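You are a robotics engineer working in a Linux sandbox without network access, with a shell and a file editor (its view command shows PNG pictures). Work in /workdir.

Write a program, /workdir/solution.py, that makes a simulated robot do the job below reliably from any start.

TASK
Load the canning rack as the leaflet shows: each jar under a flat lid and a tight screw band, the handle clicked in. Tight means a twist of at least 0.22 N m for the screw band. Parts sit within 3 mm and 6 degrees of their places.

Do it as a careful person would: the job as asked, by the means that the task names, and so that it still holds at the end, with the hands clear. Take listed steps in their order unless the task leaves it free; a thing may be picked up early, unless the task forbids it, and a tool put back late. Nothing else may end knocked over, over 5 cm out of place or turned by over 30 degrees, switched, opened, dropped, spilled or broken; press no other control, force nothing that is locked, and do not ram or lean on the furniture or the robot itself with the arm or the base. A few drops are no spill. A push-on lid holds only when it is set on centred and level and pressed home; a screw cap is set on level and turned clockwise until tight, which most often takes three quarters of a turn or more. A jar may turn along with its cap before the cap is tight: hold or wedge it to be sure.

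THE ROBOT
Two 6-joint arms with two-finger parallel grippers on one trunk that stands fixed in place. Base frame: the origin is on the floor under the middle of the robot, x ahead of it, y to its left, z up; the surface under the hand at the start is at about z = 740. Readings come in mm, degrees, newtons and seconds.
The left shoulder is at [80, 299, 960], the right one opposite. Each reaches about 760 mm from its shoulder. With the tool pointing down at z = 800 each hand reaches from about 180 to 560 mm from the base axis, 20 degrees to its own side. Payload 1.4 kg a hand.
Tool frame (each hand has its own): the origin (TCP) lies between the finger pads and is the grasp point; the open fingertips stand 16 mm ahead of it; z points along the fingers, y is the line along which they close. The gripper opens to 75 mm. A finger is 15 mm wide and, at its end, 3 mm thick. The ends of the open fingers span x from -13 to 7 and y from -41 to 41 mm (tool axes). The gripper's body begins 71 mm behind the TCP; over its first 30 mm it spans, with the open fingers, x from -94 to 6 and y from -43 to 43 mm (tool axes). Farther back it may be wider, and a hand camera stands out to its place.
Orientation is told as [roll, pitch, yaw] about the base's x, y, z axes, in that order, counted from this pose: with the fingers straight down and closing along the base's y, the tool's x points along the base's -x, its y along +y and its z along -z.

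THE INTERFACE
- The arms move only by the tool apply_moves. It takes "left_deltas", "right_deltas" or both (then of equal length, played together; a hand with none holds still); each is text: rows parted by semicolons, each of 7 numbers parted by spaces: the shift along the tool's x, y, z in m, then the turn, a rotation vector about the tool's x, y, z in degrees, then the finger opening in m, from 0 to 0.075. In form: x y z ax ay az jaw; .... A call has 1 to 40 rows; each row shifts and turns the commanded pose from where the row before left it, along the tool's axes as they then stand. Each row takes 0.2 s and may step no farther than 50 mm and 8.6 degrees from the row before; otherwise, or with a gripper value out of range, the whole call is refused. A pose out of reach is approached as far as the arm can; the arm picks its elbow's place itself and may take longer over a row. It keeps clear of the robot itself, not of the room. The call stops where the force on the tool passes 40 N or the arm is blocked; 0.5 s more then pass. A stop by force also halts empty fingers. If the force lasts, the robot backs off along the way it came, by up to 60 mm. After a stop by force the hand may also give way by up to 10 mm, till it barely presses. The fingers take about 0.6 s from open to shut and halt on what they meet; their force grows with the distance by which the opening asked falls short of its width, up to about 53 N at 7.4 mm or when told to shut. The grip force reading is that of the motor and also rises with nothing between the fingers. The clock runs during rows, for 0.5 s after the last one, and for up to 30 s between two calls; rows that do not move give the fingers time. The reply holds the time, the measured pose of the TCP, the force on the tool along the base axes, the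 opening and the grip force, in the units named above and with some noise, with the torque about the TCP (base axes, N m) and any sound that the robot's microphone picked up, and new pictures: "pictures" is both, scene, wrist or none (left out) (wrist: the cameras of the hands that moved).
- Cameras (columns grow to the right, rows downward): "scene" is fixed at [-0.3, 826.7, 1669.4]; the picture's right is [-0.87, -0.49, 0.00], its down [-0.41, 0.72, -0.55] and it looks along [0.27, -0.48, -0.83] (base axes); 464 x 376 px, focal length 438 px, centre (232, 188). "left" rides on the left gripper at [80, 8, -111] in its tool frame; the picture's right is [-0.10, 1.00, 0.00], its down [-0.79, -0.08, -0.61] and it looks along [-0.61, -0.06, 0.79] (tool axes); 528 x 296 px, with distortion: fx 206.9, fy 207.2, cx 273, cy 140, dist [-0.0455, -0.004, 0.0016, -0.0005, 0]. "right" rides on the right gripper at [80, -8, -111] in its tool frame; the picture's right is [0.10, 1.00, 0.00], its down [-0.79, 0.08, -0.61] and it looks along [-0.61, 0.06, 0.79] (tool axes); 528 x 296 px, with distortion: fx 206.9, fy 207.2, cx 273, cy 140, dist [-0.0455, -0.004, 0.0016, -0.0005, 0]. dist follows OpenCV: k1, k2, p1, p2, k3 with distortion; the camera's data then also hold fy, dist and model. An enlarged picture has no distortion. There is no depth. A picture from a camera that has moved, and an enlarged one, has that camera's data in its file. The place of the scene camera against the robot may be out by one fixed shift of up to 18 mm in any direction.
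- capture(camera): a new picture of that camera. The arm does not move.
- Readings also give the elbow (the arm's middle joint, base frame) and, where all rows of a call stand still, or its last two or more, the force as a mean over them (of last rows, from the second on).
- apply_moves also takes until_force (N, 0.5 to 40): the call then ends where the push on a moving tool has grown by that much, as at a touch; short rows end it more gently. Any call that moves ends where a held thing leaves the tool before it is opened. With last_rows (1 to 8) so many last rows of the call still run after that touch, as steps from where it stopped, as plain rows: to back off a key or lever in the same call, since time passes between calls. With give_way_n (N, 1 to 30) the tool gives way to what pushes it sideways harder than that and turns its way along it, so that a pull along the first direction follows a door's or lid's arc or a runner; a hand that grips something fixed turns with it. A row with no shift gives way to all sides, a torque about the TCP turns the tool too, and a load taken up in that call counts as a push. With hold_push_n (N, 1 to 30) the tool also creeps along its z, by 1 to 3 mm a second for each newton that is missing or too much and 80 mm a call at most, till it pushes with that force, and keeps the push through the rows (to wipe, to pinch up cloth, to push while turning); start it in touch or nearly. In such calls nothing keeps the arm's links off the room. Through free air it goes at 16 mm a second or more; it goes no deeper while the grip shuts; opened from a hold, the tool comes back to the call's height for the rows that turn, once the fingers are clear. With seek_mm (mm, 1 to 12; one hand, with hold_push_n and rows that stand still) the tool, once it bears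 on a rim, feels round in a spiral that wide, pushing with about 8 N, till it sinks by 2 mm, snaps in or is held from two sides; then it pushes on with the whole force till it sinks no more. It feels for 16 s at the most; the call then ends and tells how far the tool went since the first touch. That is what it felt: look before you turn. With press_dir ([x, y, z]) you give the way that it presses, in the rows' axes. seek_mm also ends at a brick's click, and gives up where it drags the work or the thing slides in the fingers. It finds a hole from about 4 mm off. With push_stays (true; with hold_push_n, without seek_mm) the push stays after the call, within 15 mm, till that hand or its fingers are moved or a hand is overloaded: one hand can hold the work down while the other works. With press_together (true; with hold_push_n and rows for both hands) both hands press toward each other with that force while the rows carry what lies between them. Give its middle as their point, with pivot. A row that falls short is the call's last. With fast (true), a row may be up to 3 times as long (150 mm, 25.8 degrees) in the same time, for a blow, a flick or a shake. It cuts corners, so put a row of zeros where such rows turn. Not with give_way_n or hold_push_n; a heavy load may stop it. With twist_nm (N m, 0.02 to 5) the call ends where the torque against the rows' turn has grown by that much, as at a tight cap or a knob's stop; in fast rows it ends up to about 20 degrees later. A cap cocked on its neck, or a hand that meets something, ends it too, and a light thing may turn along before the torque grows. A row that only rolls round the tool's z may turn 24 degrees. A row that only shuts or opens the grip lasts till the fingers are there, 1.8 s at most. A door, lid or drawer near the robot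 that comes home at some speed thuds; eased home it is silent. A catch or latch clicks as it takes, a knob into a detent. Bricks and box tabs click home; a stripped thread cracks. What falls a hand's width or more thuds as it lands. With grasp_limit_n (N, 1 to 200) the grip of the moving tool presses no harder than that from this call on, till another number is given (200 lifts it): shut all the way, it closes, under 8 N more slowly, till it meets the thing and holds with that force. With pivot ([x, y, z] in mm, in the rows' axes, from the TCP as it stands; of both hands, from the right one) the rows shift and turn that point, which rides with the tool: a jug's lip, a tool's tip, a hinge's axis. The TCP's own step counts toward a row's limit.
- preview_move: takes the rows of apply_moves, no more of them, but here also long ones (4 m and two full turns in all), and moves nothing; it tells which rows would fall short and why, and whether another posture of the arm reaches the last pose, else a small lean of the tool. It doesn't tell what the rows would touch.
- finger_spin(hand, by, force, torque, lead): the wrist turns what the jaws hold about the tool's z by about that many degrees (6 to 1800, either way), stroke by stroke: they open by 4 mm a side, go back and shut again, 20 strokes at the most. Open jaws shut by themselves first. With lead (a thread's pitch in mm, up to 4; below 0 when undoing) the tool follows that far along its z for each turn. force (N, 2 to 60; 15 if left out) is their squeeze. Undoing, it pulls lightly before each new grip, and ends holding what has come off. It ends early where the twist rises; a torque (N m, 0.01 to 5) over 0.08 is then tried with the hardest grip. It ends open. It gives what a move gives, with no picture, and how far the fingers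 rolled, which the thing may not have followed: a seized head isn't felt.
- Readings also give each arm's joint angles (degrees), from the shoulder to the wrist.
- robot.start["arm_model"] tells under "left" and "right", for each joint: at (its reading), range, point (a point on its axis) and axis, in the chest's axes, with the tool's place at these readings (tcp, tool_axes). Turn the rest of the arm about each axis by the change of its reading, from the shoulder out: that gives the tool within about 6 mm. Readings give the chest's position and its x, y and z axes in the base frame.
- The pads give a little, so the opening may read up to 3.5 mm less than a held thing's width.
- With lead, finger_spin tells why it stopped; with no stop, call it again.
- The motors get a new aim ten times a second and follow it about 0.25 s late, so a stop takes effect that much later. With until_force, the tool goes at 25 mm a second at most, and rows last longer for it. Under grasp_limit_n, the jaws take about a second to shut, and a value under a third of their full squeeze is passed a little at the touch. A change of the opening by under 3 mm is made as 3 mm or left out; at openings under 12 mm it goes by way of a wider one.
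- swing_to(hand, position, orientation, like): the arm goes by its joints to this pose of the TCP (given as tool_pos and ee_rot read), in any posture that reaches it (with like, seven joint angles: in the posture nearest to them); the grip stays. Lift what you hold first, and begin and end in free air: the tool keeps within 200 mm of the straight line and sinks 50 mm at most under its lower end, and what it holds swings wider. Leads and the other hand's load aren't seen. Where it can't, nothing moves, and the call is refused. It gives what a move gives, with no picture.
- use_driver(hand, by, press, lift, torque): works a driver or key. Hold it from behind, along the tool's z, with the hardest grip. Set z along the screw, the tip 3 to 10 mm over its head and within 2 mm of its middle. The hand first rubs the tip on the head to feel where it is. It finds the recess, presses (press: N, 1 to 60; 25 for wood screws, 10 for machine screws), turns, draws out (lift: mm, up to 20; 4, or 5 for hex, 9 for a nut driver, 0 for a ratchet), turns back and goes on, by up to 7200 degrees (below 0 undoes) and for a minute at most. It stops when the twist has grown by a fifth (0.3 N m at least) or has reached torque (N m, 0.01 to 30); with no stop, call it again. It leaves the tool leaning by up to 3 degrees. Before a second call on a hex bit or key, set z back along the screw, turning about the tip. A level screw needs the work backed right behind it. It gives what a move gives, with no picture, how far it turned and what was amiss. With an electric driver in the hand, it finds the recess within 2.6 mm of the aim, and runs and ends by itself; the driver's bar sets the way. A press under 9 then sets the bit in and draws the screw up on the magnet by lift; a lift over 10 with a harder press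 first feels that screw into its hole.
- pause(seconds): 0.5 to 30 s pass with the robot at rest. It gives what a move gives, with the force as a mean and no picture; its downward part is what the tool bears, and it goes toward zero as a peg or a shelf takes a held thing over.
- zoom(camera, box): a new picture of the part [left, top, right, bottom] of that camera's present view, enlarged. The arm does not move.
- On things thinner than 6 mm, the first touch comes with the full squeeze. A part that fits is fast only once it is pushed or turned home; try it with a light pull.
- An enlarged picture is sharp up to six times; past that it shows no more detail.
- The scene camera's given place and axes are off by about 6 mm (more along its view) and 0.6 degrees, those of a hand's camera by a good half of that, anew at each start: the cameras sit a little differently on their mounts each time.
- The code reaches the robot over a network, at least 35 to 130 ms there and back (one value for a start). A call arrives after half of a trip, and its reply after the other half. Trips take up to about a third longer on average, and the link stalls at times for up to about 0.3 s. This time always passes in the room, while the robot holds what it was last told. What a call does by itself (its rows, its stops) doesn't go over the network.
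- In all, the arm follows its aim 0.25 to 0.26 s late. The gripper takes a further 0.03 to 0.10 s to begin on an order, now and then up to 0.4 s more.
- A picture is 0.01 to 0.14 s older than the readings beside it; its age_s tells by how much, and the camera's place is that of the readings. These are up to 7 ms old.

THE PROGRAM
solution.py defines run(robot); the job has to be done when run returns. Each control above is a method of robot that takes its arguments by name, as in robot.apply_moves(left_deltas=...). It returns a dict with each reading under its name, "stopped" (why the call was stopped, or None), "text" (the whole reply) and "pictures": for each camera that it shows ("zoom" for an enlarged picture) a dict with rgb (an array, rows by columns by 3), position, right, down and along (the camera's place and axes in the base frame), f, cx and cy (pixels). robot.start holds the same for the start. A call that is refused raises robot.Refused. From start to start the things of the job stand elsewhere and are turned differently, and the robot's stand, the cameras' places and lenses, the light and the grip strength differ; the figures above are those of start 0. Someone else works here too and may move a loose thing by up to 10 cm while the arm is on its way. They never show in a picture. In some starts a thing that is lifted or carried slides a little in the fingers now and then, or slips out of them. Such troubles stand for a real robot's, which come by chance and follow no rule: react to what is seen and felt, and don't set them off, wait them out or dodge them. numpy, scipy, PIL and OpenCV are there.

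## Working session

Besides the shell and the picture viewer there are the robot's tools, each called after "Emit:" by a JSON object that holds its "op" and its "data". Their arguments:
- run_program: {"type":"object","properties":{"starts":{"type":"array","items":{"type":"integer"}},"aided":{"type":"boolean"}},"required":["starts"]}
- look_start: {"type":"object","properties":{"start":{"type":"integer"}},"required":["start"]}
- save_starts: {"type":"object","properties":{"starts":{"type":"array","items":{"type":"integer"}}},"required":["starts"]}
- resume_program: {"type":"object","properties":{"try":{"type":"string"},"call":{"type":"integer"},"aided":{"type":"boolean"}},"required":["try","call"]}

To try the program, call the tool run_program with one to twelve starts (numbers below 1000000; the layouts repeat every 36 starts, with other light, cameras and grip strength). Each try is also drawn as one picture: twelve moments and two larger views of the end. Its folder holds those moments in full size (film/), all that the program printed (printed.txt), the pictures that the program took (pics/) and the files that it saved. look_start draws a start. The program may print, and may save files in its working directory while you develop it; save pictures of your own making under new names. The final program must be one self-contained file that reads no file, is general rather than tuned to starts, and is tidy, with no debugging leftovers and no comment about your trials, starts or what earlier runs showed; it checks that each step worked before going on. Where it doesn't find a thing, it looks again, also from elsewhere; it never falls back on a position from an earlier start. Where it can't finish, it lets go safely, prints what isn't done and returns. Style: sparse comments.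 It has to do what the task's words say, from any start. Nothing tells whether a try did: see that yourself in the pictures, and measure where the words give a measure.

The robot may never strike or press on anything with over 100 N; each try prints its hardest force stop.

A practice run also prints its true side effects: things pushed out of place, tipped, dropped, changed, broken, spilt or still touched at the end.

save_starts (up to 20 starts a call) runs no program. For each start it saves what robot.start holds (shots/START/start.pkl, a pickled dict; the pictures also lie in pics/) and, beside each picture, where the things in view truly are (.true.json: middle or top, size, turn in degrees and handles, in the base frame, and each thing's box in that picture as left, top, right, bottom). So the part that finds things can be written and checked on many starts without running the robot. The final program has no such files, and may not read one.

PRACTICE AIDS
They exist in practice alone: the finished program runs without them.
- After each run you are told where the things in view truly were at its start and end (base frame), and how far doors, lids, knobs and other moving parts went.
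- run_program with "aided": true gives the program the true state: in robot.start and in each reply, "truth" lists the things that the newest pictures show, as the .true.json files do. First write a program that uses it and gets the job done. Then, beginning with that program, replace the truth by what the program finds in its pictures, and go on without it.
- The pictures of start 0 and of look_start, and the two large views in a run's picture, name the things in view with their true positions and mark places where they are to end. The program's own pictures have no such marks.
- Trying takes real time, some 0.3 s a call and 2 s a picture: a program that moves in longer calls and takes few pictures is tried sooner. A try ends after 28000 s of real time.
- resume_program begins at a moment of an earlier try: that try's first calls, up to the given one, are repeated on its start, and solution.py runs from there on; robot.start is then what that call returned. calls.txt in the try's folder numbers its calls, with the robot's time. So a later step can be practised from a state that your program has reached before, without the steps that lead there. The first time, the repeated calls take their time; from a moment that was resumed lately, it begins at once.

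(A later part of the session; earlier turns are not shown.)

```bash
cd /workdir/dev; wc -l m_*.py; cat mk.sh; sed -n 1,420p m_work.py
```

```text
   325 m_arm.py
    38 m_cal.py
   416 m_core.py
    65 m_dev.py
   136 m_geo.py
   284 m_job.py
   435 m_vis.py
   812 m_work.py
  2511 total
#!/bin/bash
cd /workdir/dev; cat m_geo.py m_vis.py m_arm.py m_job.py m_work.py m_dev.py "$@" > /workdir/solution.py; python3 -m pyflakes ../solution.py 2>/dev/null || python3 -m py_compile ../solution.py
# ---------------------------------------------------------------- taking and putting down

@dataclass
class Hold:
    """A thing in the hand: the middle of its top and its axis in the tool's axes, and where and how it was taken."""
    kind: str
    top: np.ndarray
    axis: np.ndarray
    origin: np.ndarray
    taken: np.ndarray
    failures: int = 0

    @property
    def tilt(self):
        """The hand's tilt that holds it upright."""
        return float(np.degrees(np.arctan2(-self.axis[0], -self.axis[2])))

    @property
    def foot(self):
        return self.top - HEIGHT[self.kind] * self.axis


class Handling(Table):
    """Finds loose things, takes them and moves them about on the boards."""

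    def __init__(self, robot):
        super().__init__(robot)
        self.hold = None

    def locate(self, arm, kind, guess, within=16, depth=6.0, axis=UP):
        """Top and axis of a thing that should be near the guess."""
        reach = RADIUS[kind] + within + 4
        view = arm.look(guess + circle(reach, 4), guess + circle(reach, -40 if kind == "handle" else -10))
        if kind == "handle":
            merit, centre = measure_knob(view, guess, within, depth)
            self.log("locate", kind, centre, merit)  #D
            return (view.onto(centre, (centre[2] + KNOB_TOP) / 2), UP) if merit > 0.45 else None
        return identify(view, kind, guess, within, depth, axis)

    def holding(self, arm, kind):
        low, high = GRIP_WIDTH[kind]
        return low < arm.width < high

    def release(self, arm, opening=75.0):
        arm.load, arm.held, self.hold = 0.0, arm.held[:0], None
        arm.grip(opening)

    def close_on(self, arm, thing, kind, top, axis):
        """Shuts the fingers on a thing whose top and axis are given, and lifts it."""
        arm.grip(0.0)
        self.log("width", arm.width)  #D
        if not self.holding(arm, kind):
            raise Failed(f"the fingers missed the {kind}")
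        self.things.remove(thing)
        if kind == "lid" and abs(top[2] - LEVEL[kind]) < 8:
            self.things.append(Thing("post", top - 3 * UP))
        if abs(top[2] - LEVEL.get(kind, 0) - 2) < 6 and thing.lean < 3:
            self.spots.append(top)
        p, axes = arm.pose()
        origin, top, axis = top, (top - p) @ axes * [1, 0, 1], axis @ axes * [1, 0, 1]
        self.hold = Hold(kind, top, axis / np.linalg.norm(axis), origin, axes)
        arm.load = {"jar": 2.5, "handle": 0.7}.get(kind, 0.0)
        arm.held = top + solid(kind) @ levelling(self.hold.axis)
        arm.rise(45 if kind == "handle" else 32, 10.0)

    def grasp(self, arm, thing, tilts):
        if thing.lean < 5:
            return self.stance(arm, thing.kind, thing.place, tilts)
        return self.stance(arm, thing.kind, thing.place, [t for t in tilts if t + thing.lean < 47], across=thing.axis * [1, 1, 0])

    def pick(self, arm, thing, tilts):
        """Looks at a thing from close by and takes it, if it is there."""
        kind = thing.kind
        above, within = GRIP_DEPTH[kind] + 30, 22 if kind == "handle" else 16
        arm.jaw = 75.0
        for _ in range(3):
            plan = self.grasp(arm, thing, tilts)
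            if plan is None:
                return
            axes, top = tool(*plan[1:]), grip_point(kind, plan[2])
            self.travel(arm, thing.place + above * UP - axes @ top, axes)
            found = self.locate(arm, kind, thing.place, within, axis=thing.axis)
            if found is None:
                self.aim_at(arm, thing.place, 0, 0, 190, thing.place[2] + 60)
                found = self.locate(arm, kind, thing.place, within + 8)
                if found is None:
                    return self.look_about(arm, thing)
                self.travel(arm, found[0] + above * UP - axes @ top, axes)
            same = flat(found[0] - thing.place) < 10 and (thing.lean > 5 or lean_of(found[1]) < 5)
            thing.place, thing.axis, thing.merit = *found, max(thing.merit, 0.9)
            if same:
                break
        self.log("pick", arm.hand, kind, thing.place, plan)  #D
        place = thing.place + GRIP_DEPTH[kind] * (UP - thing.axis)
        arm.jaw = OPENING[kind]
        for _ in range(3):
            arm.settle(place + (GRIP_DEPTH[kind] + 7) * UP, top, axes, 2.5, 6.0, 20.0)
            arm.settle(place, top, axes, 1.5, 4.0 if GRIP_DEPTH[kind] > 20 else 2.5)
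            error = arm.point(top) - place
            self.log("at", error, arm.q[2])  #D
            if flat(error) < 5 and -7 < error[2] < max(3.5, GRIP_DEPTH[kind] / 4):
                return self.close_on(arm, thing, kind, thing.place, thing.axis)
        self.awkward.append((place, *plan[1:]))
        raise Failed(f"the fingers do not get round the {kind}")

    def look_about(self, arm, missing):
        """Searches from higher up where a thing has gone; what shows at its old place is trusted less."""
        self.things.remove(missing)
        self.misses.append(missing)
        self.aim_at(arm, missing.place, 0, 0, 260, 960)
        self.scan(arm.look(), (missing.kind,))

    def check_hold(self, arm, view):
        """Measures anew how the thing sits in the fingers; tells whether it showed."""
        hold, (p, axes) = self.hold, arm.pose()
        if not self.holding(arm, hold.kind):
            raise Failed(f"the {hold.kind} has slipped out")
        centre, own, share = measure(view, hold.kind, p + axes @ hold.top, 10, 4.0, levelling(axes @ hold.axis).T)
        if hold.kind == "jar":
            fits = [fit_round(view, "jar", centre, 4.0, 3.0, rot(lean * axes[:, 1]) @ own) for lean in (0, -4, 4, -8, 8)]
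            centre, own, share = max(fits, key=lambda fit: fit[2])
        self.log("hold", hold.top, (centre - p) @ axes, share, rotvec(own))  #D
        sight = (centre - view.p) / np.linalg.norm(centre - view.p)
        if abs(sight @ axes @ hold.axis) < 0.38:
            # seen nearly edge on, an outline tells little of its distance
            centre = centre - sight * (sight @ (centre - arm.point(hold.top)))
        seen = share > (0.8 if hold.kind == "jar" else 0.55) and abs((centre - p) @ axes[:, 1]) < 3
        if seen:
            hold.top, hold.axis = (centre - p) @ axes, own[:, 2] @ axes
        return seen

    def put_down(self, arm, places):
        """Stands the held thing with its top at the first of these places that suits, or else where it was taken."""
        hold = self.hold
        plans = ((place, self.stance(arm, hold.kind, place, [hold.tilt], top=hold.top)) for place in places)
        place, axes = next(((place, tool(*plan[1:])) for place, plan in plans if plan), (hold.origin, hold.taken))
        self.travel(arm, place + 35 * UP - axes @ hold.top, axes)
        arm.settle(place + 8 * UP, hold.top, axes, 1.0 if hold.kind == "lid" else 4.0, 5.0)
        arm.move(place - {"lid": 1, "band": 3}.get(hold.kind, 6) * UP - axes @ hold.top, axes, 4.0, 1)
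        self.log("put down", hold.kind, place, arm.point(hold.top) - place)  #D
        self.things = [t for t in self.things if t.kind != "post" or flat(t.place - place) > 10]
        self.things.append(Thing(hold.kind, at_height(arm.point(hold.top), place[2]), 2.0))
        arm.move(arm.pose()[0], wait=0)
        self.release(arm, OPENING[hold.kind])
        arm.rise(GRIP_DEPTH[hold.kind] + 25)

    def resting_places(self):
        """Where the top of the held thing could stand, those nearest to the left arm first."""
        kind, origin = self.hold.kind, self.hold.origin
        if kind == "handle":
            return [origin]
        if kind == "lid":
            return sorted((t.place + 3 * UP for t in self.loose("post")), key=self.left.distance)
        return [spot + HEIGHT[kind] * UP for spot in self.free_spots(origin)]

    def find(self, kind):
        """The loose things of a kind; the table is searched if none is known."""
        views = {"jar": JAR_VIEWS, "handle": JAR_VIEWS, "lid": LID_VIEWS, "band": LID_VIEWS[:4] + FAR_VIEWS}[kind]
        kinds = ("jar", "lying") if kind == "jar" else (kind,)

        def any_of(least):
            return lambda: any(t.merit > least for k in kinds for t in self.loose(k))

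        self.search(views, kinds, any_of(0.45))
        self.search(views, kinds, any_of(0), True)
        self.search(LID_VIEWS[:4] + JAR_VIEWS[:4], kinds, any_of(0))
        if not any_of(0)():
            raise Failed(f"no {kind} is to be seen")
        return [t for k in kinds for t in self.loose(k)]

    def suits(self, kind, target):
        """Whether what is held can be taken to the target as it is."""
        hold = self.hold
        fit = hold.kind == kind and self.working is self.left and (hold.failures < 2 or kind == "handle")
        return fit and self.placing(kind, target, hold.tilt, hold.top) is not None

    def carrying_tilts(self, kind, target, margin):
        leans = {t: plan[1] for t in TILTS for plan in [self.placing(kind, target, t, margins=[margin])] if plan}
        return [t for t in leans if leans[t] != HOOK_LEANS[1]] or list(leans)

    def fetch(self, kind, target):
        """Takes a thing of a kind in a way that suits the target; brings it nearer first if need be."""
        left, possible = self.left, next(filter(None, (self.carrying_tilts(kind, target, m) for m in (4.5, 2.0, -1.0))), [])
        easy = self.carrying_tilts(kind, target, 7.0)
        for attempt in range(10):
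            if self.hold and self.suits(kind, target):
                return
            # lids are set on best by a hand that is not steeply tilted
            tilts = [t for t in possible if kind != "lid" or attempt > 3 or t <= max(34, possible[0])]
            roomy = [t for t in easy if t in tilts]
            if self.hold:
                places = self.resting_places()
                self.put_down(self.working, itertools.chain((p for p in places if self.stance(left, kind, p, tilts)), places))
            things = self.find(kind)
            sure = [t for t in things if t.merit > 0.45] or things
            upright = sorted((t for t in sure if t.kind == kind), key=lambda t: 20 * t.lean - left.distance(t.place))
            direct = next(((t, some) for t in upright for some in (roomy, tilts) if self.grasp(left, t, some)), None)
            options = [] if direct else [(plan[0], t, arm) for t in upright for arm in (left, self.right)
                                         for plan in [self.grasp(arm, t, TILTS)] if plan]
            if direct:
                self.pick(left, *direct)
            elif options:
                _, thing, arm = min(options, key=lambda option: option[0])
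                self.pick(arm, thing, TILTS)
            elif upright:
                self.draw_nearer(*min(itertools.product((left, self.right), upright), key=lambda o: o[0].distance(o[1].place)))
            else:
                self.stand_up(max(sure, key=lambda t: t.merit))
        raise Failed(f"no {kind} could be brought within reach")

    def draw_nearer(self, arm, thing):
        """Drags a band that no hand can grip a little way, slantwise to the boards' edges, with the shut fingertips inside it."""
        heading, tips = arm.heading(thing.place), np.array([0, 0, 15.5])
        away = polar(1, heading + np.clip(2 * heading, -45, 45))
        self.aim_at(arm, thing.place, 0, 20, 230, 860)
        found = self.locate(arm, thing.kind, thing.place, 20)
        if found is None:
            return self.look_about(arm, thing)
        start = found[0] - 6 * (away + UP)
        poses = (tool(heading, tilt) @ rz(roll) for tilt in range(40, 66, 3) for roll in (0, 70, -70))
        axes = next((a for a in poses if arm.reaches(start - a @ tips, a) and arm.reaches(start + 30 * UP - a @ tips, a, 0)
                     and self.gap(arm, [(start - a @ tips, a)], self.obstacles(found[0]), 0.0) > 3), None)
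        if thing.kind != "band" or axes is None:
            raise Failed(f"a {thing.kind} is out of reach")
        self.log("draw nearer", arm.hand, found[0])  #D
        arm.jaw = 0.0
        self.travel(arm, start + 30 * UP - axes @ tips, axes)
        arm.settle(start + 12 * UP, tips, axes, 2.0, 4.0)
        arm.settle(start, tips, axes, 3.0, 2.0)
        arm.move(start - 32 * away - axes @ tips, axes, 5.0, 1, -2 * UP)
        arm.move(arm.pose()[0] + 6 * away + 40 * UP, axes, 10.0, 0)
        arm.jaw, thing.place = 75.0, found[0] - 24 * away

    def lying_grips(self, arm, middle, mouth, lenient=True):
        """Ways to take a jar on its side, the easiest first: cost, the tool's pose, and whether it can then be stood up."""
        obstacles, grips = self.obstacles(middle), []
        skews = [(0, 0)] + [(s, r) for s in (0, 12, -12, 22, -22) for r in (0, 10, -10) if s or r] * lenient
        for (skew, roll), back, tilt, along in itertools.product(skews, (0, 1), range(-40, 51, 5), (6, -12)[:1 + lenient]):
            axes = rot(polar(roll, mouth)) @ tool(mouth + 180 * back + skew, tilt)
            p = middle + polar(along, mouth) - axes @ [-3, 0, 2]
            if arm.reaches(p, axes) and arm.reaches(p + 20 * UP, axes, 0):
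                gap = self.gap(arm, [(p, axes), (p + 25 * UP, axes)], obstacles, 75.0, False)
                stands = -45 <= (tilt - 90 if back else tilt + 90) <= 55 and not roll and along > 0
                if gap > 0:
                    cost = abs(skew) + abs(roll) - 0.5 * along + 0.2 * abs(tilt - 15) + 2 * max(0, 8 - gap) - 40 * stands
                    grips.append((cost, p, axes, stands))
        return sorted(grips, key=lambda grip: grip[0])

    def stand_up(self, thing):
        """Stands a lying jar on the board, or first lays it where the hand can do that."""
        arm = self.left
        arm.jaw = 75.0
        for _ in range(2):
            self.aim_at(arm, thing.place, 0, 0, 200, 880)
            view = arm.look(thing.place + circle(75, 30), thing.place + circle(75, -28))
            merit, middle, mouth = measure_lying(view, thing.place, 21)
            self.log("lying", merit, middle, mouth)  #D
            if merit < 0.4:
                return self.look_about(arm, thing)
            moved, thing.place = flat(middle - thing.place), middle
            if moved < 15:
                break
        grips = self.lying_grips(arm, middle, mouth)
        if not grips:
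            raise Failed("the lying jar is out of reach")
        _, p, axes, stands = grips[0]
        self.log("lying grip", grips[0][0], rotvec(axes @ DOWN), stands)  #D
        self.travel(arm, p + 65 * UP, axes)
        arm.settle(p + 38 * UP, np.zeros(3), axes, 2.0, 6.0, 20.0)
        arm.settle(p, np.zeros(3), axes, 2.0, 3.0)
        self.close_on(arm, thing, "jar", middle + polar(37, mouth), polar(1, mouth))
        if stands:
            self.put_down(arm, self.resting_places())
        else:
            self.lay_down(arm)

    def lay_down(self, arm):
        """Lays the held jar where, and turned so that, it can be taken for standing up."""
        hold, axes = self.hold, arm.pose()[1]
        options, centre, across = [], hold.top - 37 * hold.axis, bearing(axes[:, 1])
        level = rz(90 - across) @ levelling(np.cross(axes[:, 1], polar(1, across + 90))) @ axes
        for spot, turn in itertools.product(self.free_spots(hold.origin, 55)[:8], range(-90, 91, 15)):
            axes = rz(arm.heading(spot) + turn) @ level
            p, mouth = spot + 28 * UP - axes @ centre, bearing(axes @ hold.axis)
            if arm.reaches(p, axes) and self.gap(arm, [(p, axes)], self.obstacles(), 75.0, False) > 3:
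                count = sum(g[3] for d in (-12, 0, 12) for g in self.lying_grips(arm, spot + 28 * UP, mouth + d, False))
                options.append((count, p, axes))
        count, p, axes = max(options, key=lambda option: option[0], default=[0] * 3)
        if not count:
            raise Failed("no room to turn the lying jar")
        self.log("lay down", count, p)  #D
        self.travel(arm, p + 35 * UP, axes)
        arm.move(p + 8 * UP, axes)
        arm.move(p - 5 * UP, axes, 4.0, 1)
        arm.move(arm.pose()[0], wait=1)
        self.things.append(Thing("lying", at_height(arm.point(centre), BOARD + 28), 2.0))
        self.release(arm)
        arm.rise(60)

    def survey_jars(self):
        self.forget("jar", "lying", "handle")
        self.search(JAR_VIEWS[:4], ("jar", "handle"), lambda: False)
        self.search(JAR_VIEWS[4:], ("jar", "handle"), lambda: self.loose("handle"))

    def recover(self):
        """Gets the hand into free air, and looks for what it may have lost."""
        arm, hold = self.working, self.hold
        if hold:
            arm.grip(0.0)
        if hold and self.holding(arm, hold.kind):
            hold.failures += 1
            return arm.rise(50)
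        last_seen = arm.pose()[0]
        self.release(arm)
        arm.rise(60)
        if hold and hold.kind in ("jar", "handle"):
            self.survey_jars()
        elif hold:
            self.levels["lid"] = [LEVEL["lid"]] + [BOARD + 2] * (hold.kind == "lid" or len(self.levels["lid"]) > 1)
            for place in (hold.origin, last_seen):
                self.aim_at(arm, at_height(place, BOARD), 0, 0, 240, 930)
                self.scan(arm.look(), (hold.kind,))


# ---------------------------------------------------------------- the job

class Job(Handling):
    def __init__(self, robot):
        super().__init__(robot)
        self.prepared = self.handle_in = False
        self.reseated = [0] * 6

    def prepare(self):
        self.left.resync()
        self.right.resync()
        self.calibrate_left()
        self.calibrate_right()
        self.survey_jars()
        self.prepared = True

    def approach(self, target, ahead, above):
        """Carries the held thing to where the camera sees the target past it."""
        hold = self.hold
        plan = self.placing(hold.kind, target, hold.tilt, hold.top)
        if plan is None:
            raise Failed(f"the {hold.kind} can't reach its place as it is held")
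        axes = tool(plan[0], hold.tilt)
        offset = -axes @ [ahead, 0, above]
        self.travel(self.left, target + at_height(offset, max(offset[2], 0.9 * above)) - axes @ hold.top, axes)
        return axes

    def load_jar(self, k):
        arm = self.left
        self.fetch("jar", self.ring(k, JAR_TOP))
        hold = self.hold
        for shift in ([0, 0], [0, 0], [3.5, 0], [-3.5, 0], [0, 3], [0, -3], [7, 0], [-7, 0]):
            axes = self.approach(self.ring(k, JAR_TOP), 20, 95)
            self.check_hold(arm, arm.look(arm.point(hold.top) + circle(38)))
            if not self.track(self.rack_view(arm).without(arm.point(hold.top) + 1.05 * solid("jar"), *self.standing())):
                self.find_rack()
                axes = self.approach(self.ring(k, JAR_TOP), 0, 95)
            axes = levelling(axes @ hold.axis) @ axes
            foot, ring = hold.foot, self.ring(k, RING_TOP) + rz(bearing(axes[:, 1]) - 90) @ [*shift, 0]
            if any(self.stage):
                arm.settle(ring + 52 * UP, foot, axes, 5.0, 9.0, 20.0)
            arm.settle(ring + 7 * UP, foot, axes, 0.8, 3.5, 15.0)
            self.log("over ring", arm.point(foot) - ring)  #D
            arm.move(ring - 14 * UP - axes @ foot, axes, 5.0, 2)
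            self.log("in ring", arm.point(foot) - ring)  #D
            if arm.point(foot)[2] < ring[2] - 7:
                break
            arm.rise(30)
        else:
            raise Failed("the jar does not go into its ring")
        arm.move(self.ring(k, PLATE - 4) - axes @ foot, axes, 6.0, 2)
        self.log("down", arm.point(foot) - self.ring(k, PLATE))  #D
        self.stage[k] = JAR
        self.release(arm)
        arm.rise(60, wait=3)
        found = self.locate(arm, "jar", self.ring(k, JAR_TOP), 8, 3.0)
        if found is None or flat(found[0] - self.ring(k, 0)) > 8:
            self.review(k)

    def over_jar(self, k, below):
        """Carries a lid or band over a jar; gives the top and axis of what is below, and the hand's axes that hold it level."""
        arm, hold = self.left, self.hold
        for attempt in range(3):
            guess = self.ring(k, LID_TOP if below == "lid" else JAR_TOP)
            axes = self.approach(self.ring(k, BAND_SET if below == "lid" else JAR_TOP), 28 + 8 * attempt, 46)
            view = arm.look(arm.point(hold.top) + circle(34), guess + circle(40), guess + circle(40, -10))
            if not (self.check_hold(arm, view) or attempt) or lean_of(axes @ hold.axis) > 6:
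                continue
            found = identify(view.without(arm.point(hold.top) + 1.03 * solid(hold.kind)), below, guess, 12, 3.0)
            if found:
                return *found, levelling(axes @ hold.axis) @ axes
            self.find_rack()
        self.review(k)
        raise Failed(f"the {hold.kind} can't be lined up with its jar")

    def load_lid(self, k):
        """Lets a lid fall the last few millimetres, so that the fingers keep clear of the jar's neck."""
        arm = self.left
        self.fetch("lid", self.ring(k, JAR_TOP))
        hold = self.hold
        mouth, _, axes = self.over_jar(k, "jar")
        tips = max(hold.axis @ (hold.top - [x, 0, 15.5]) for x in (-6, 5))
        rest = mouth + (max(HEIGHT["lid"], tips) + 1.5) * UP
        arm.move(rest + 7 * UP - axes @ hold.top, axes, 15.0, 0)
        arm.settle(rest, hold.top, axes, 0.8, 2.0)
        self.log("lid at", tips, arm.point(hold.top) - rest, arm.q[2])  #D
        if not self.holding(arm, "lid"):
            raise Failed("the lid has slipped out")
        self.stage[k] = ASKEW
        self.release(arm, OPENING["lid"])
        arm.jaw = 75.0
        arm.rise(35, 10.0, 3)
        self.seat_lid(k, 2.2)

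    def seat_lid(self, k, first_limit=0.0):
        """Sees that a lid lies level on its jar; if not, pinches it and the neck together, which centres it."""
```

```bash
cd /workdir/dev; sed -n 420,812p m_work.py
```

```text
        """Sees that a lid lies level on its jar; if not, pinches it and the neck together, which centres it."""
        arm = self.left
        for limit in (first_limit, 2.3, 2.8, 3.3, 3.3):
            guess = self.ring(k, LID_TOP)
            if np.linalg.norm(arm.point(grip_point("lid", 10)) - guess - 42 * UP) > 25:
                plan = self.stance(arm, "lid", guess, TILTS)
                self.travel(arm, guess + 42 * UP - tool(*plan[1:]) @ grip_point("lid", plan[2]), tool(*plan[1:]))
            found = self.locate(arm, "lid", guess, 14, 3.0)
            if found is None:
                self.review(k)
                raise Failed("the lid does not show on its jar")
            top, axis = found
            self.log("lid off", top - guess, lean_of(axis), self.true("flat", top), self.true("jelly", top))  #D
            if lean_of(axis) < limit and flat(top - guess) < 7:
                self.stage[k] = LID
                return
            way = bearing(top - guess if lean_of(axis) < 2 else -axis)
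            place = at_height(top - polar(1.5, way), guess[2] - 2)
            plan = self.stance(arm, "lid", place, TILTS, across=polar(1, way + 90))
            if plan is None:
                break
            axes, held = tool(*plan[1:]), grip_point("lid", plan[2])
            self.travel(arm, place + 22 * UP - axes @ held, axes)
            arm.jaw = OPENING["lid"]
            arm.settle(place, held, axes, 1.2, 2.0)
            self.log("pinch", wrap(plan[1] + 90 - way, 180), plan[2], arm.point(held) - place)  #D
            arm.grip(46.5)
            self.log("  width", arm.width)  #D
            arm.grip(OPENING["lid"])
            arm.jaw = 75.0
            arm.rise(42, 10.0, 3)
        raise Failed("the lid stays askew on its jar")

    def load_band(self, k):
        arm = self.left
        self.fetch("band", self.ring(k, BAND_SET))
        for shift in ([0, 0], [0, 0], [0, 2], [0, -2], [2.5, 0], [-3, 0]):
            lid, axis, axes = self.over_jar(k, "lid")
            self.log("target lid", lid - self.ring(k, LID_TOP), lean_of(axis), self.true("flat", lid))  #D
            if lean_of(axis) > 4.4 + self.reseated[k] or flat(lid - self.ring(k, 0)) > 8:
                self.stage[k] = ASKEW
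                self.reseated[k] += 1
                return
            self.hook_band(lid, axes, shift)
            if self.band_is_on(lid):
                break
        else:
            raise Failed("the band does not go over its lid")
        arm.move(arm.pose()[0], wait=0)
        self.stage[k], top = BAND, arm.point(self.hold.top)
        self.release(arm, OPENING["band"])
        self.screw(k, top)

    def hook_band(self, lid, axes, shift):
        """Hooks the band's low side over the lid, draws it back till it bears there, and lets it down level."""
        arm, foot, obstacles = self.left, self.hold.foot, self.obstacles(lid)

        def pose(way, along, depth, lean):
            leaning = rot(polar(lean, way + 90)) @ axes
            return lid + rz(way) @ [shift[0] + along, shift[1], -depth] - leaning @ foot, leaning

        def merit(lean):
            poses = [pose(ahead, 0, depth, lean) for depth in (-10, 5)]
            return min(self.gap(arm, poses, obstacles, arm.width, False), 2) - 9 * sum(not arm.reaches(*p, -2) for p in poses)

        ahead = bearing(axes[:, 1]) - 90
        lean = max(HOOK_LEANS, key=merit)
        way, lean = ahead + 180 * (lean < 0), abs(lean)
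        p, leaning = pose(way, 0.5, -10, lean)
        arm.move(p, leaning, 15.0, 2)
        above = p + leaning @ foot + 10 * (arm.arc(foot) - UP)
        if not arm.trim(above, foot, 0.9, 3.0, 4) and flat(arm.point(foot) - above) > 3:
            return
        arm.lower(foot, lid[2] - 3, 2.0)
        self.log("hook", way - ahead, self.hold.tilt, (arm.point(foot) - lid) @ rz(way), arm.q[2])  #D
        arm.follow([pose(way, along, 4, lean) for along in (-1.5, -3.5, -5.5)], 1, -polar(0.8, way, 2.5))
        drawn = (arm.point(foot) - lid) @ rz(way) - [*shift, 0]
        self.log("  drawn", drawn)  #D
        if drawn[2] > 2:
            return
        path = [pose(way, drawn[0] - 0.5, depth, lean) for depth, lean in ((5, 8), (6.5, 5), (8, 2), (9, 0))]
        arm.follow(path, 1, -polar(0.6, way, 3.0))
        self.log("  level", (arm.point(foot) - lid) @ rz(way))  #D
        if arm.point(foot)[2] > lid[2] - 4.5:
            arm.wiggle(1.0, 4.0)
            self.log("  wiggled", (arm.point(foot) - lid) @ rz(way))  #D

    def band_is_on(self, lid):
        """Whether the held band has got down to the thread; in doubt it is lifted, to see if the jar comes along."""
        arm, hold = self.left, self.hold
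        seen = self.check_hold(arm, arm.look(arm.point(hold.top) + circle(36)))
        p, axes = arm.pose()
        depth = lid[2] - arm.point(hold.foot)[2]
        self.log("  depth", depth, lean_of(axes @ hold.axis), self.peek(lid))  #D
        if depth < 2 or (seen and depth > 4.3 and lean_of(axes @ hold.axis) < 5):
            return depth >= 2
        arm.move(p + 25 * UP, axes, 6.0, 3)
        view = arm.look(lid + circle(36), lid + circle(36, 30)).without(arm.point(hold.top) + solid("band"))
        shown = view.free(view.project(lid + circle(22, 0, 12))).sum()
        tone = ring_tones(view, lid, np.eye(3), 16, 19, 22)
        self.log("  lifted", shown, tone, self.peek(lid))  #D
        if shown >= 3 and tone[2] > 0.3 and tone[1] < 0.7 * tone[2]:
            return False
        arm.move(p, axes, 6.0, 1, -3 * UP)
        return True

    def check_band(self, k, guess):
        found = self.locate(self.left, "band", guess, 10, 5.0)
        if found is None:
            self.left.rise(35)
            self.review(k)
            raise Failed("the band does not show on its jar")
        return found[0]

    def band_pose(self, place, yaw, tilt, roll, top):
        """The tool's pose when it holds a band whose jar leans in its ring, standing on the edge of its foot."""
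        lean, a = rot(polar(roll, yaw)), np.radians(abs(roll))
        along = place[2] - self.plate - (29.5 - 28 * np.sin(a)) / np.cos(a)
        axes = lean @ tool(yaw, tilt)
        return at_height(place, self.plate + 29.5) + along * lean[:, 2] - axes @ top, axes

    def stroke_range(self, place, tilt, roll, margin):
        """The yaws between which the hand can turn a band, also with the jar leaning sideways by roll."""
        arm, obstacles, runs = self.left, self.obstacles(place), [[]]

        def clear(yaw, roll):
            pose = self.band_pose(place, yaw, tilt, roll, grip_point("band", tilt))
            return arm.reaches(*pose, margin) and self.gap(arm, [pose], obstacles, 55 if roll else 66, False) >= 3 + margin

        for yaw in arm.heading(place) + np.arange(95, -96, -5):
            if all(clear(yaw, r) for r in {0.0, roll}):
                runs[-1].append(yaw)
            else:
                runs.append([])
        longest = max(runs, key=len) or [arm.heading(place)]
        return longest[0], longest[-1]

    def stroke_plan(self, place, rolls, longest, tilt_cost):
        """Tilt, roll, and first and last yaw of the best stroke; the margins shrink where there is little room."""
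        for margin in (3.0, 1.0, -1.0):
            plans = [(min(a - b, longest), tilt, roll, (a + b) / 2)
                     for tilt in TILTS for roll in rolls for a, b in [self.stroke_range(place, tilt, roll, margin)]]
            span, tilt, roll, middle = max(plans, key=lambda plan: (plan[0] > 40, plan[0] - tilt_cost * abs(plan[1] - 5)))
            if span > 40:
                break
        return tilt, roll, middle + span / 2, middle - span / 2

    def swivel(self, place, yaw, tilt):
        """Turns the open hand about a band."""
        arm, top = self.left, grip_point("band", tilt)
        poses = arm.line((arm.point(top), arm.pose()[1]), (place, tool(yaw, tilt)), 12, 8.0)
        arm.follow([(p - axes @ top, axes) for p, axes in poses], 0)
        arm.anchor()

    def surround(self, k, place, yaw, tilt):
        """Brings the open fingers round a band on its jar; gives where its top truly is."""
        arm, top, axes = self.left, grip_point("band", tilt), tool(yaw, tilt)
        if np.linalg.norm(arm.point(top) - place) < 14:
            self.swivel(place, yaw, tilt)
        else:
            arm.jaw = 75.0
            self.travel(arm, place + 35 * UP - axes @ top, axes)
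        return self.check_band(k, place)

    def take_band(self, place, yaw, tilt):
        """Grips a band on its jar; gives where its top lies in the tool's axes."""
        arm, top = self.left, grip_point("band", tilt)
        if np.linalg.norm(arm.point(top) - place) > 7 or abs(rotvec(arm.pose()[1] @ tool(yaw, tilt).T)).max() > 5:
            self.swivel(place, yaw, tilt)
        arm.trim(place, top, 1.3, 2.0, 3)
        self.log("regrip", arm.point(top) - place)  #D
        arm.grip(0.0)
        if not self.holding(arm, "band"):
            raise Failed("the fingers missed the band on its jar")
        p, axes = arm.pose()
        return (place - p) @ axes * [1, 0, 1]

    def screw(self, k, place=None):
        """Turns a band down its thread stroke by stroke, till it sinks no more, and then tight."""
        arm, seat = self.left, self.ring(k, BAND_TOP)
        tilt, _, start, end = self.stroke_plan(seat, [0.0], 190, 1.5)
        place = seat + 3 * UP if place is None else place
        sinking, heights, resisted = THREAD_PITCH * (start - end) / 360, [], 0
        self.log("strokes", tilt, start - end)  #D
        for _ in range(4 + int(1000 / max(start - end, 45))):
            place = self.surround(k, place, start, tilt)
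            heights.append(place[2])
            descent = max(heights) - place[2]
            self.log("band height", place[2] - seat[2], descent)  #D
            if len(heights) > 1 and heights[-2] - heights[-1] < 0.35 * sinking:
                tight = self.tighten(k, place)
                resisted += tight
                # a wedged thread can resist before it is run down, so the descent has to bear the twist out
                if tight and (descent > 0.8 * THREAD_PITCH or resisted == 3):
                    self.stage[k] = TIGHT
                    return
                place = self.surround(k, place, start, tilt)
            top = self.take_band(place, start, tilt)
            place = place - np.clip(THREAD_PITCH - descent, 0, sinking) * UP
            yaws = np.linspace(start, end, int((start - end) / 7.5) + 2)[1:]
            arm.follow([self.band_pose(place, yaw, tilt, 0, top) for yaw in yaws], 1, arm.push(12))
            self.log("stroke", arm.point(top) - place, self.twist(top))  #D
            arm.move(arm.pose()[0], wait=0)
            self.release(arm, OPENING["band"])
        raise Failed("the band does not go down its thread")

    def twist(self, top):
        """The torque that the hand feels about the band."""
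        reply, axes = self.left.reply, self.left.pose()[1]
        return np.array(reply["left_torque"]) - np.cross(axes @ top, reply["left_force"]) / 1000

    def tighten(self, k, place):
        """Wedges the jar by leaning it in its ring, so that it can't turn along, and twists the band."""
        arm = self.left
        tilt, roll, start, end = self.stroke_plan(place, [16.0, -16.0], 80, 0.5)
        way, step = np.sign(roll), np.clip((start - end - 22) / 9, 2, 4)
        self.log("wedge plan", tilt, way, start - end)  #D
        top = self.take_band(place, start, tilt)
        self.log("before", self.peek(place))  #D
        yaw, moment, twist, push = start - 10, 0.0, 0.0, arm.push(12)
        arm.follow([self.band_pose(place, start - 10 * t, tilt, 13 * way * t, top) for t in np.linspace(0.2, 1, 5)], 1, push)
        while twist < TWIST and yaw > end + 12:
            axis = arm.pose()[1] @ (UP @ tool(0, tilt))
            roll, moment, yaw = way * np.clip(lean_of(axis) + 1, 14, 19), min(moment + 0.15, 0.75), yaw - step
            arm.follow([self.band_pose(place, y, tilt, roll, top) for y in (yaw + step / 2, yaw)], 1, push, polar(way * moment, yaw))
            twist = self.twist(top) @ axis
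            self.log("wedge", yaw - start, lean_of(axis), twist, self.peek(place))  #D
        arm.follow([self.band_pose(place, yaw - 12 * t * t, tilt, 13 * way * (1 - t), top) for t in np.linspace(0.1, 1, 7)], 1, -5 * UP)
        arm.move(place - tool(yaw - 14, tilt) @ top, tool(yaw - 14, tilt), wait=1)
        self.release(arm, OPENING["band"])
        if twist < TWIST:
            return False
        arm.jaw = 75.0
        arm.rise(40, 12.0, 3)
        found = self.locate(arm, "band", place, 12)
        self.log("tight", found and (found[0] - self.ring(k, BAND_TOP), lean_of(found[1])), self.peek(place))  #D
        return bool(found and lean_of(found[1]) < 4 and found[0][2] < self.ring(k, BAND_TOP)[2] + 3.5)

    def find_socket(self, yaw):
        """Looks past the held rod for the hole in the middle of the rack."""
        arm, hold = self.left, self.hold
        for attempt, (aside, steepest) in enumerate(((16, 29), (-24, 29), (28, 18), (-12, 8))):
            tilt = min(hold.tilt, steepest)
            axes = tool(yaw, tilt)
            self.travel(arm, self.socket() + rz(yaw) @ [min(20 - 4 * tilt, 0), aside, 240] - axes @ hold.top, axes)
            self.track(self.rack_view(arm, 125).without(*self.standing()))
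            hole = measure_socket(arm.look(self.socket() + circle(24)), self.socket())
            self.log("socket", hole is not None and hole - self.socket())  #D
            if hole is not None:
                return hole
            if attempt == 1:
                self.find_rack()
        self.find_rack()
        return self.socket()

    def push_home(self, hole, tip, axes):
        """Lets the rod down to the socket's catch, then pushes ever harder till it is heard to snap in."""
        arm = self.left
        spot = at_height((arm.point(tip) + hole) / 2, hole[2])
        arm.move(spot - 20 * UP - axes @ tip, axes, 4.0, 2, -2 * UP)
        self.log("down", arm.point(tip) - hole, arm.snapped)  #D
        for force in (7, 11, 14, 17, 21, 26):
            if arm.snapped or flat(arm.point(tip) - hole) > 20:
                break
            arm.follow([(spot - depth * UP - axes @ tip, axes) for depth in (22, 23)], 2, -force * UP)
            self.log("push", force, arm.point(tip) - hole, arm.snapped)  #D
        arm.move(at_height(spot, arm.point(tip)[2]) - axes @ tip, axes, wait=1)

    def check_rod(self, yaw):
        """Measures anew where the held rod points; how far ahead is told well only by its end."""
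        arm, hold = self.left, self.hold
        tip = arm.point(hold.foot)
        view = arm.look(tip + circle(24, -8), tip + circle(24, 98))
        seen, share = measure_rod(view, arm.point(hold.top), tip)
        shift = (seen - tip) @ rz(yaw)
        self.log("rod", hold.tilt, shift, share, view.free(view.project(seen - 8 * UP)))  #D
        if share > 0.6:
            shift[0] *= abs(shift[0]) > 8 or view.free(view.project(seen - 8 * UP))
            line = hold.top - hold.foot - rz(yaw) @ shift @ arm.pose()[1]
            hold.axis = line / np.linalg.norm(line)

    def load_handle(self):
        arm = self.left
        self.fetch("handle", self.socket() + 170 * UP)
        hold, level = self.hold, None
        yaw = self.placing("handle", self.socket() + 170 * UP, hold.tilt, hold.top)[0]
        hole, axes = self.find_socket(yaw), tool(yaw, hold.tilt)
        self.travel(arm, hole + 28 * UP - axes @ hold.foot, axes)
        self.check_rod(yaw)
        tip, axes, arm.snapped = hold.foot, levelling(axes @ hold.axis) @ axes, False
        for shift in [np.zeros(3)] + sorted(lattice(2.2, 4.4, 2.2, 0), key=lambda s: np.hypot(s[0], 1.4 * s[1])):
            spot = hole + rz(yaw) @ shift + (level or 0) * UP
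            off = arm.land(spot, tip, axes, 5.0 if level else 10.0, 0.5, 2.5) + spot - hole
            arm.wiggle(1.5, 7.0)
            depth = (arm.point(tip) - hole)[2]
            self.log("land", shift, off @ rz(yaw), depth)  #D
            if depth < min(level or 0, off[2]) - 4 or depth < -9:
                self.push_home(hole, tip, axes)
                break
            level = level or off[2]
        if not arm.snapped:
            raise Failed("the handle does not go into its socket")
        self.leave_handle()

    def leave_handle(self):
        self.handle_in = True
        self.things.append(Thing("handle", at_height(self.rack, KNOB_TOP)))
        self.release(self.left)
        self.left.rise(60)

    def review(self, k):
        """Looks what a ring holds, and takes that as its stage; where nothing can be made out, the stage stays."""
        arm, seen, known = self.left, [], min(self.stage[k], BAND)
        self.find_rack()
        for yaw in (0, 45, -45):
            top = self.ring(k, JAR_TOP)
            self.aim_at(arm, top, yaw, 0, 200, JAR_TOP + (110 if self.hold else 50))
            view = arm.look(top + circle(48, 8), self.ring(k, PLATE) + circle(30))
            for stage, kind, z in ((BAND, "band", BAND_TOP + 3), (LID, "lid", LID_TOP), (JAR, "jar", JAR_TOP)):
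                found = identify(view, kind, self.ring(k, z), 10, 4.0)
                if found and coloured_like(view, kind, found[0], levelling(found[1]).T):
                    seen.append(stage)
            spots = dark_spots(view, top, 30)
            if len(spots) and (flat(spots[:, None] - rack_holes(self.rack)[12 + 3 * k:][:3]).min(0) < 3.5).all():
                seen.append(EMPTY)
            if seen and max(seen) >= known:
                break
        self.log("review", k, self.stage[k], seen)  #D
        if seen and max(seen) != known:
            self.stage[k] = ASKEW if max(seen) == LID else max(seen)

    def step(self):
        """Does the next thing that the leaflet asks for; far rings come before near ones."""
        if not self.prepared:
            return self.prepare()
        k = min(range(6), key=lambda k: (PHASE[self.stage[k]], -self.stage[k], -self.left.distance(self.ring(k, 0))))
        self.save(); self.log("==", k, self.stage)  #D
        if self.stage[k] == TIGHT:
            return self.load_handle()
        if self.hold and self.stage[k] in (ASKEW, BAND):
            self.put_down(self.working, self.resting_places())
        (self.load_jar, self.load_lid, self.seat_lid, self.load_band, self.screw)[self.stage[k]](k)

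    def work(self):
        """Goes on step by step; gives the reason if it gets no further."""
        best, troubles = 0, 0
        while not self.handle_in:
            try:
                self.step()
                reason = "the steps do not hold"
            except (Failed, self.left.robot.Refused) as trouble:
                reason = str(trouble)
                self.log("TROUBLE", reason)  #D
                if self.hold and self.hold.kind == "handle" and self.left.snapped:
                    self.attempt(self.leave_handle)
                else:
                    self.attempt(self.recover)
            progress = sum(self.stage) + self.prepared
            best, troubles = max(best, progress), 0 if progress > best else troubles + 1
            if troubles > 7:
                return reason

    def attempt(self, action):
        try:
            action()
        except (Failed, self.left.robot.Refused) as trouble:
            self.log("TROUBLE in", action.__name__, trouble)  #D
            return False
        return True

    def withdraw(self):
        """Puts down what is still held and takes the hand clear."""
        arm = self.working
        if self.hold:
            self.attempt(lambda: self.put_down(arm, self.resting_places()))
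        if arm.jaw < 75:
            self.attempt(lambda: self.release(arm))
        self.attempt(lambda: self.park(arm))

    def missing(self):
        counts = [(sum(s < stage for s in self.stage), what) for stage, what in
                  ((JAR, "jars to load"), (LID, "lids to set on"), (TIGHT, "bands to screw tight"))]
        return [f"{n} {what}" for n, what in counts if n] + ["the handle to click in"] * (not self.handle_in)


def run(robot):
    job = Job(robot)
    job = begin(robot)  #D
    reason = job.work()
    job.withdraw()
    job.log("end", job.stage, job.handle_in)  #D
    if not job.handle_in:
        print(f"Not done, as {reason}. Still left: {', '.join(job.missing())}.")
```

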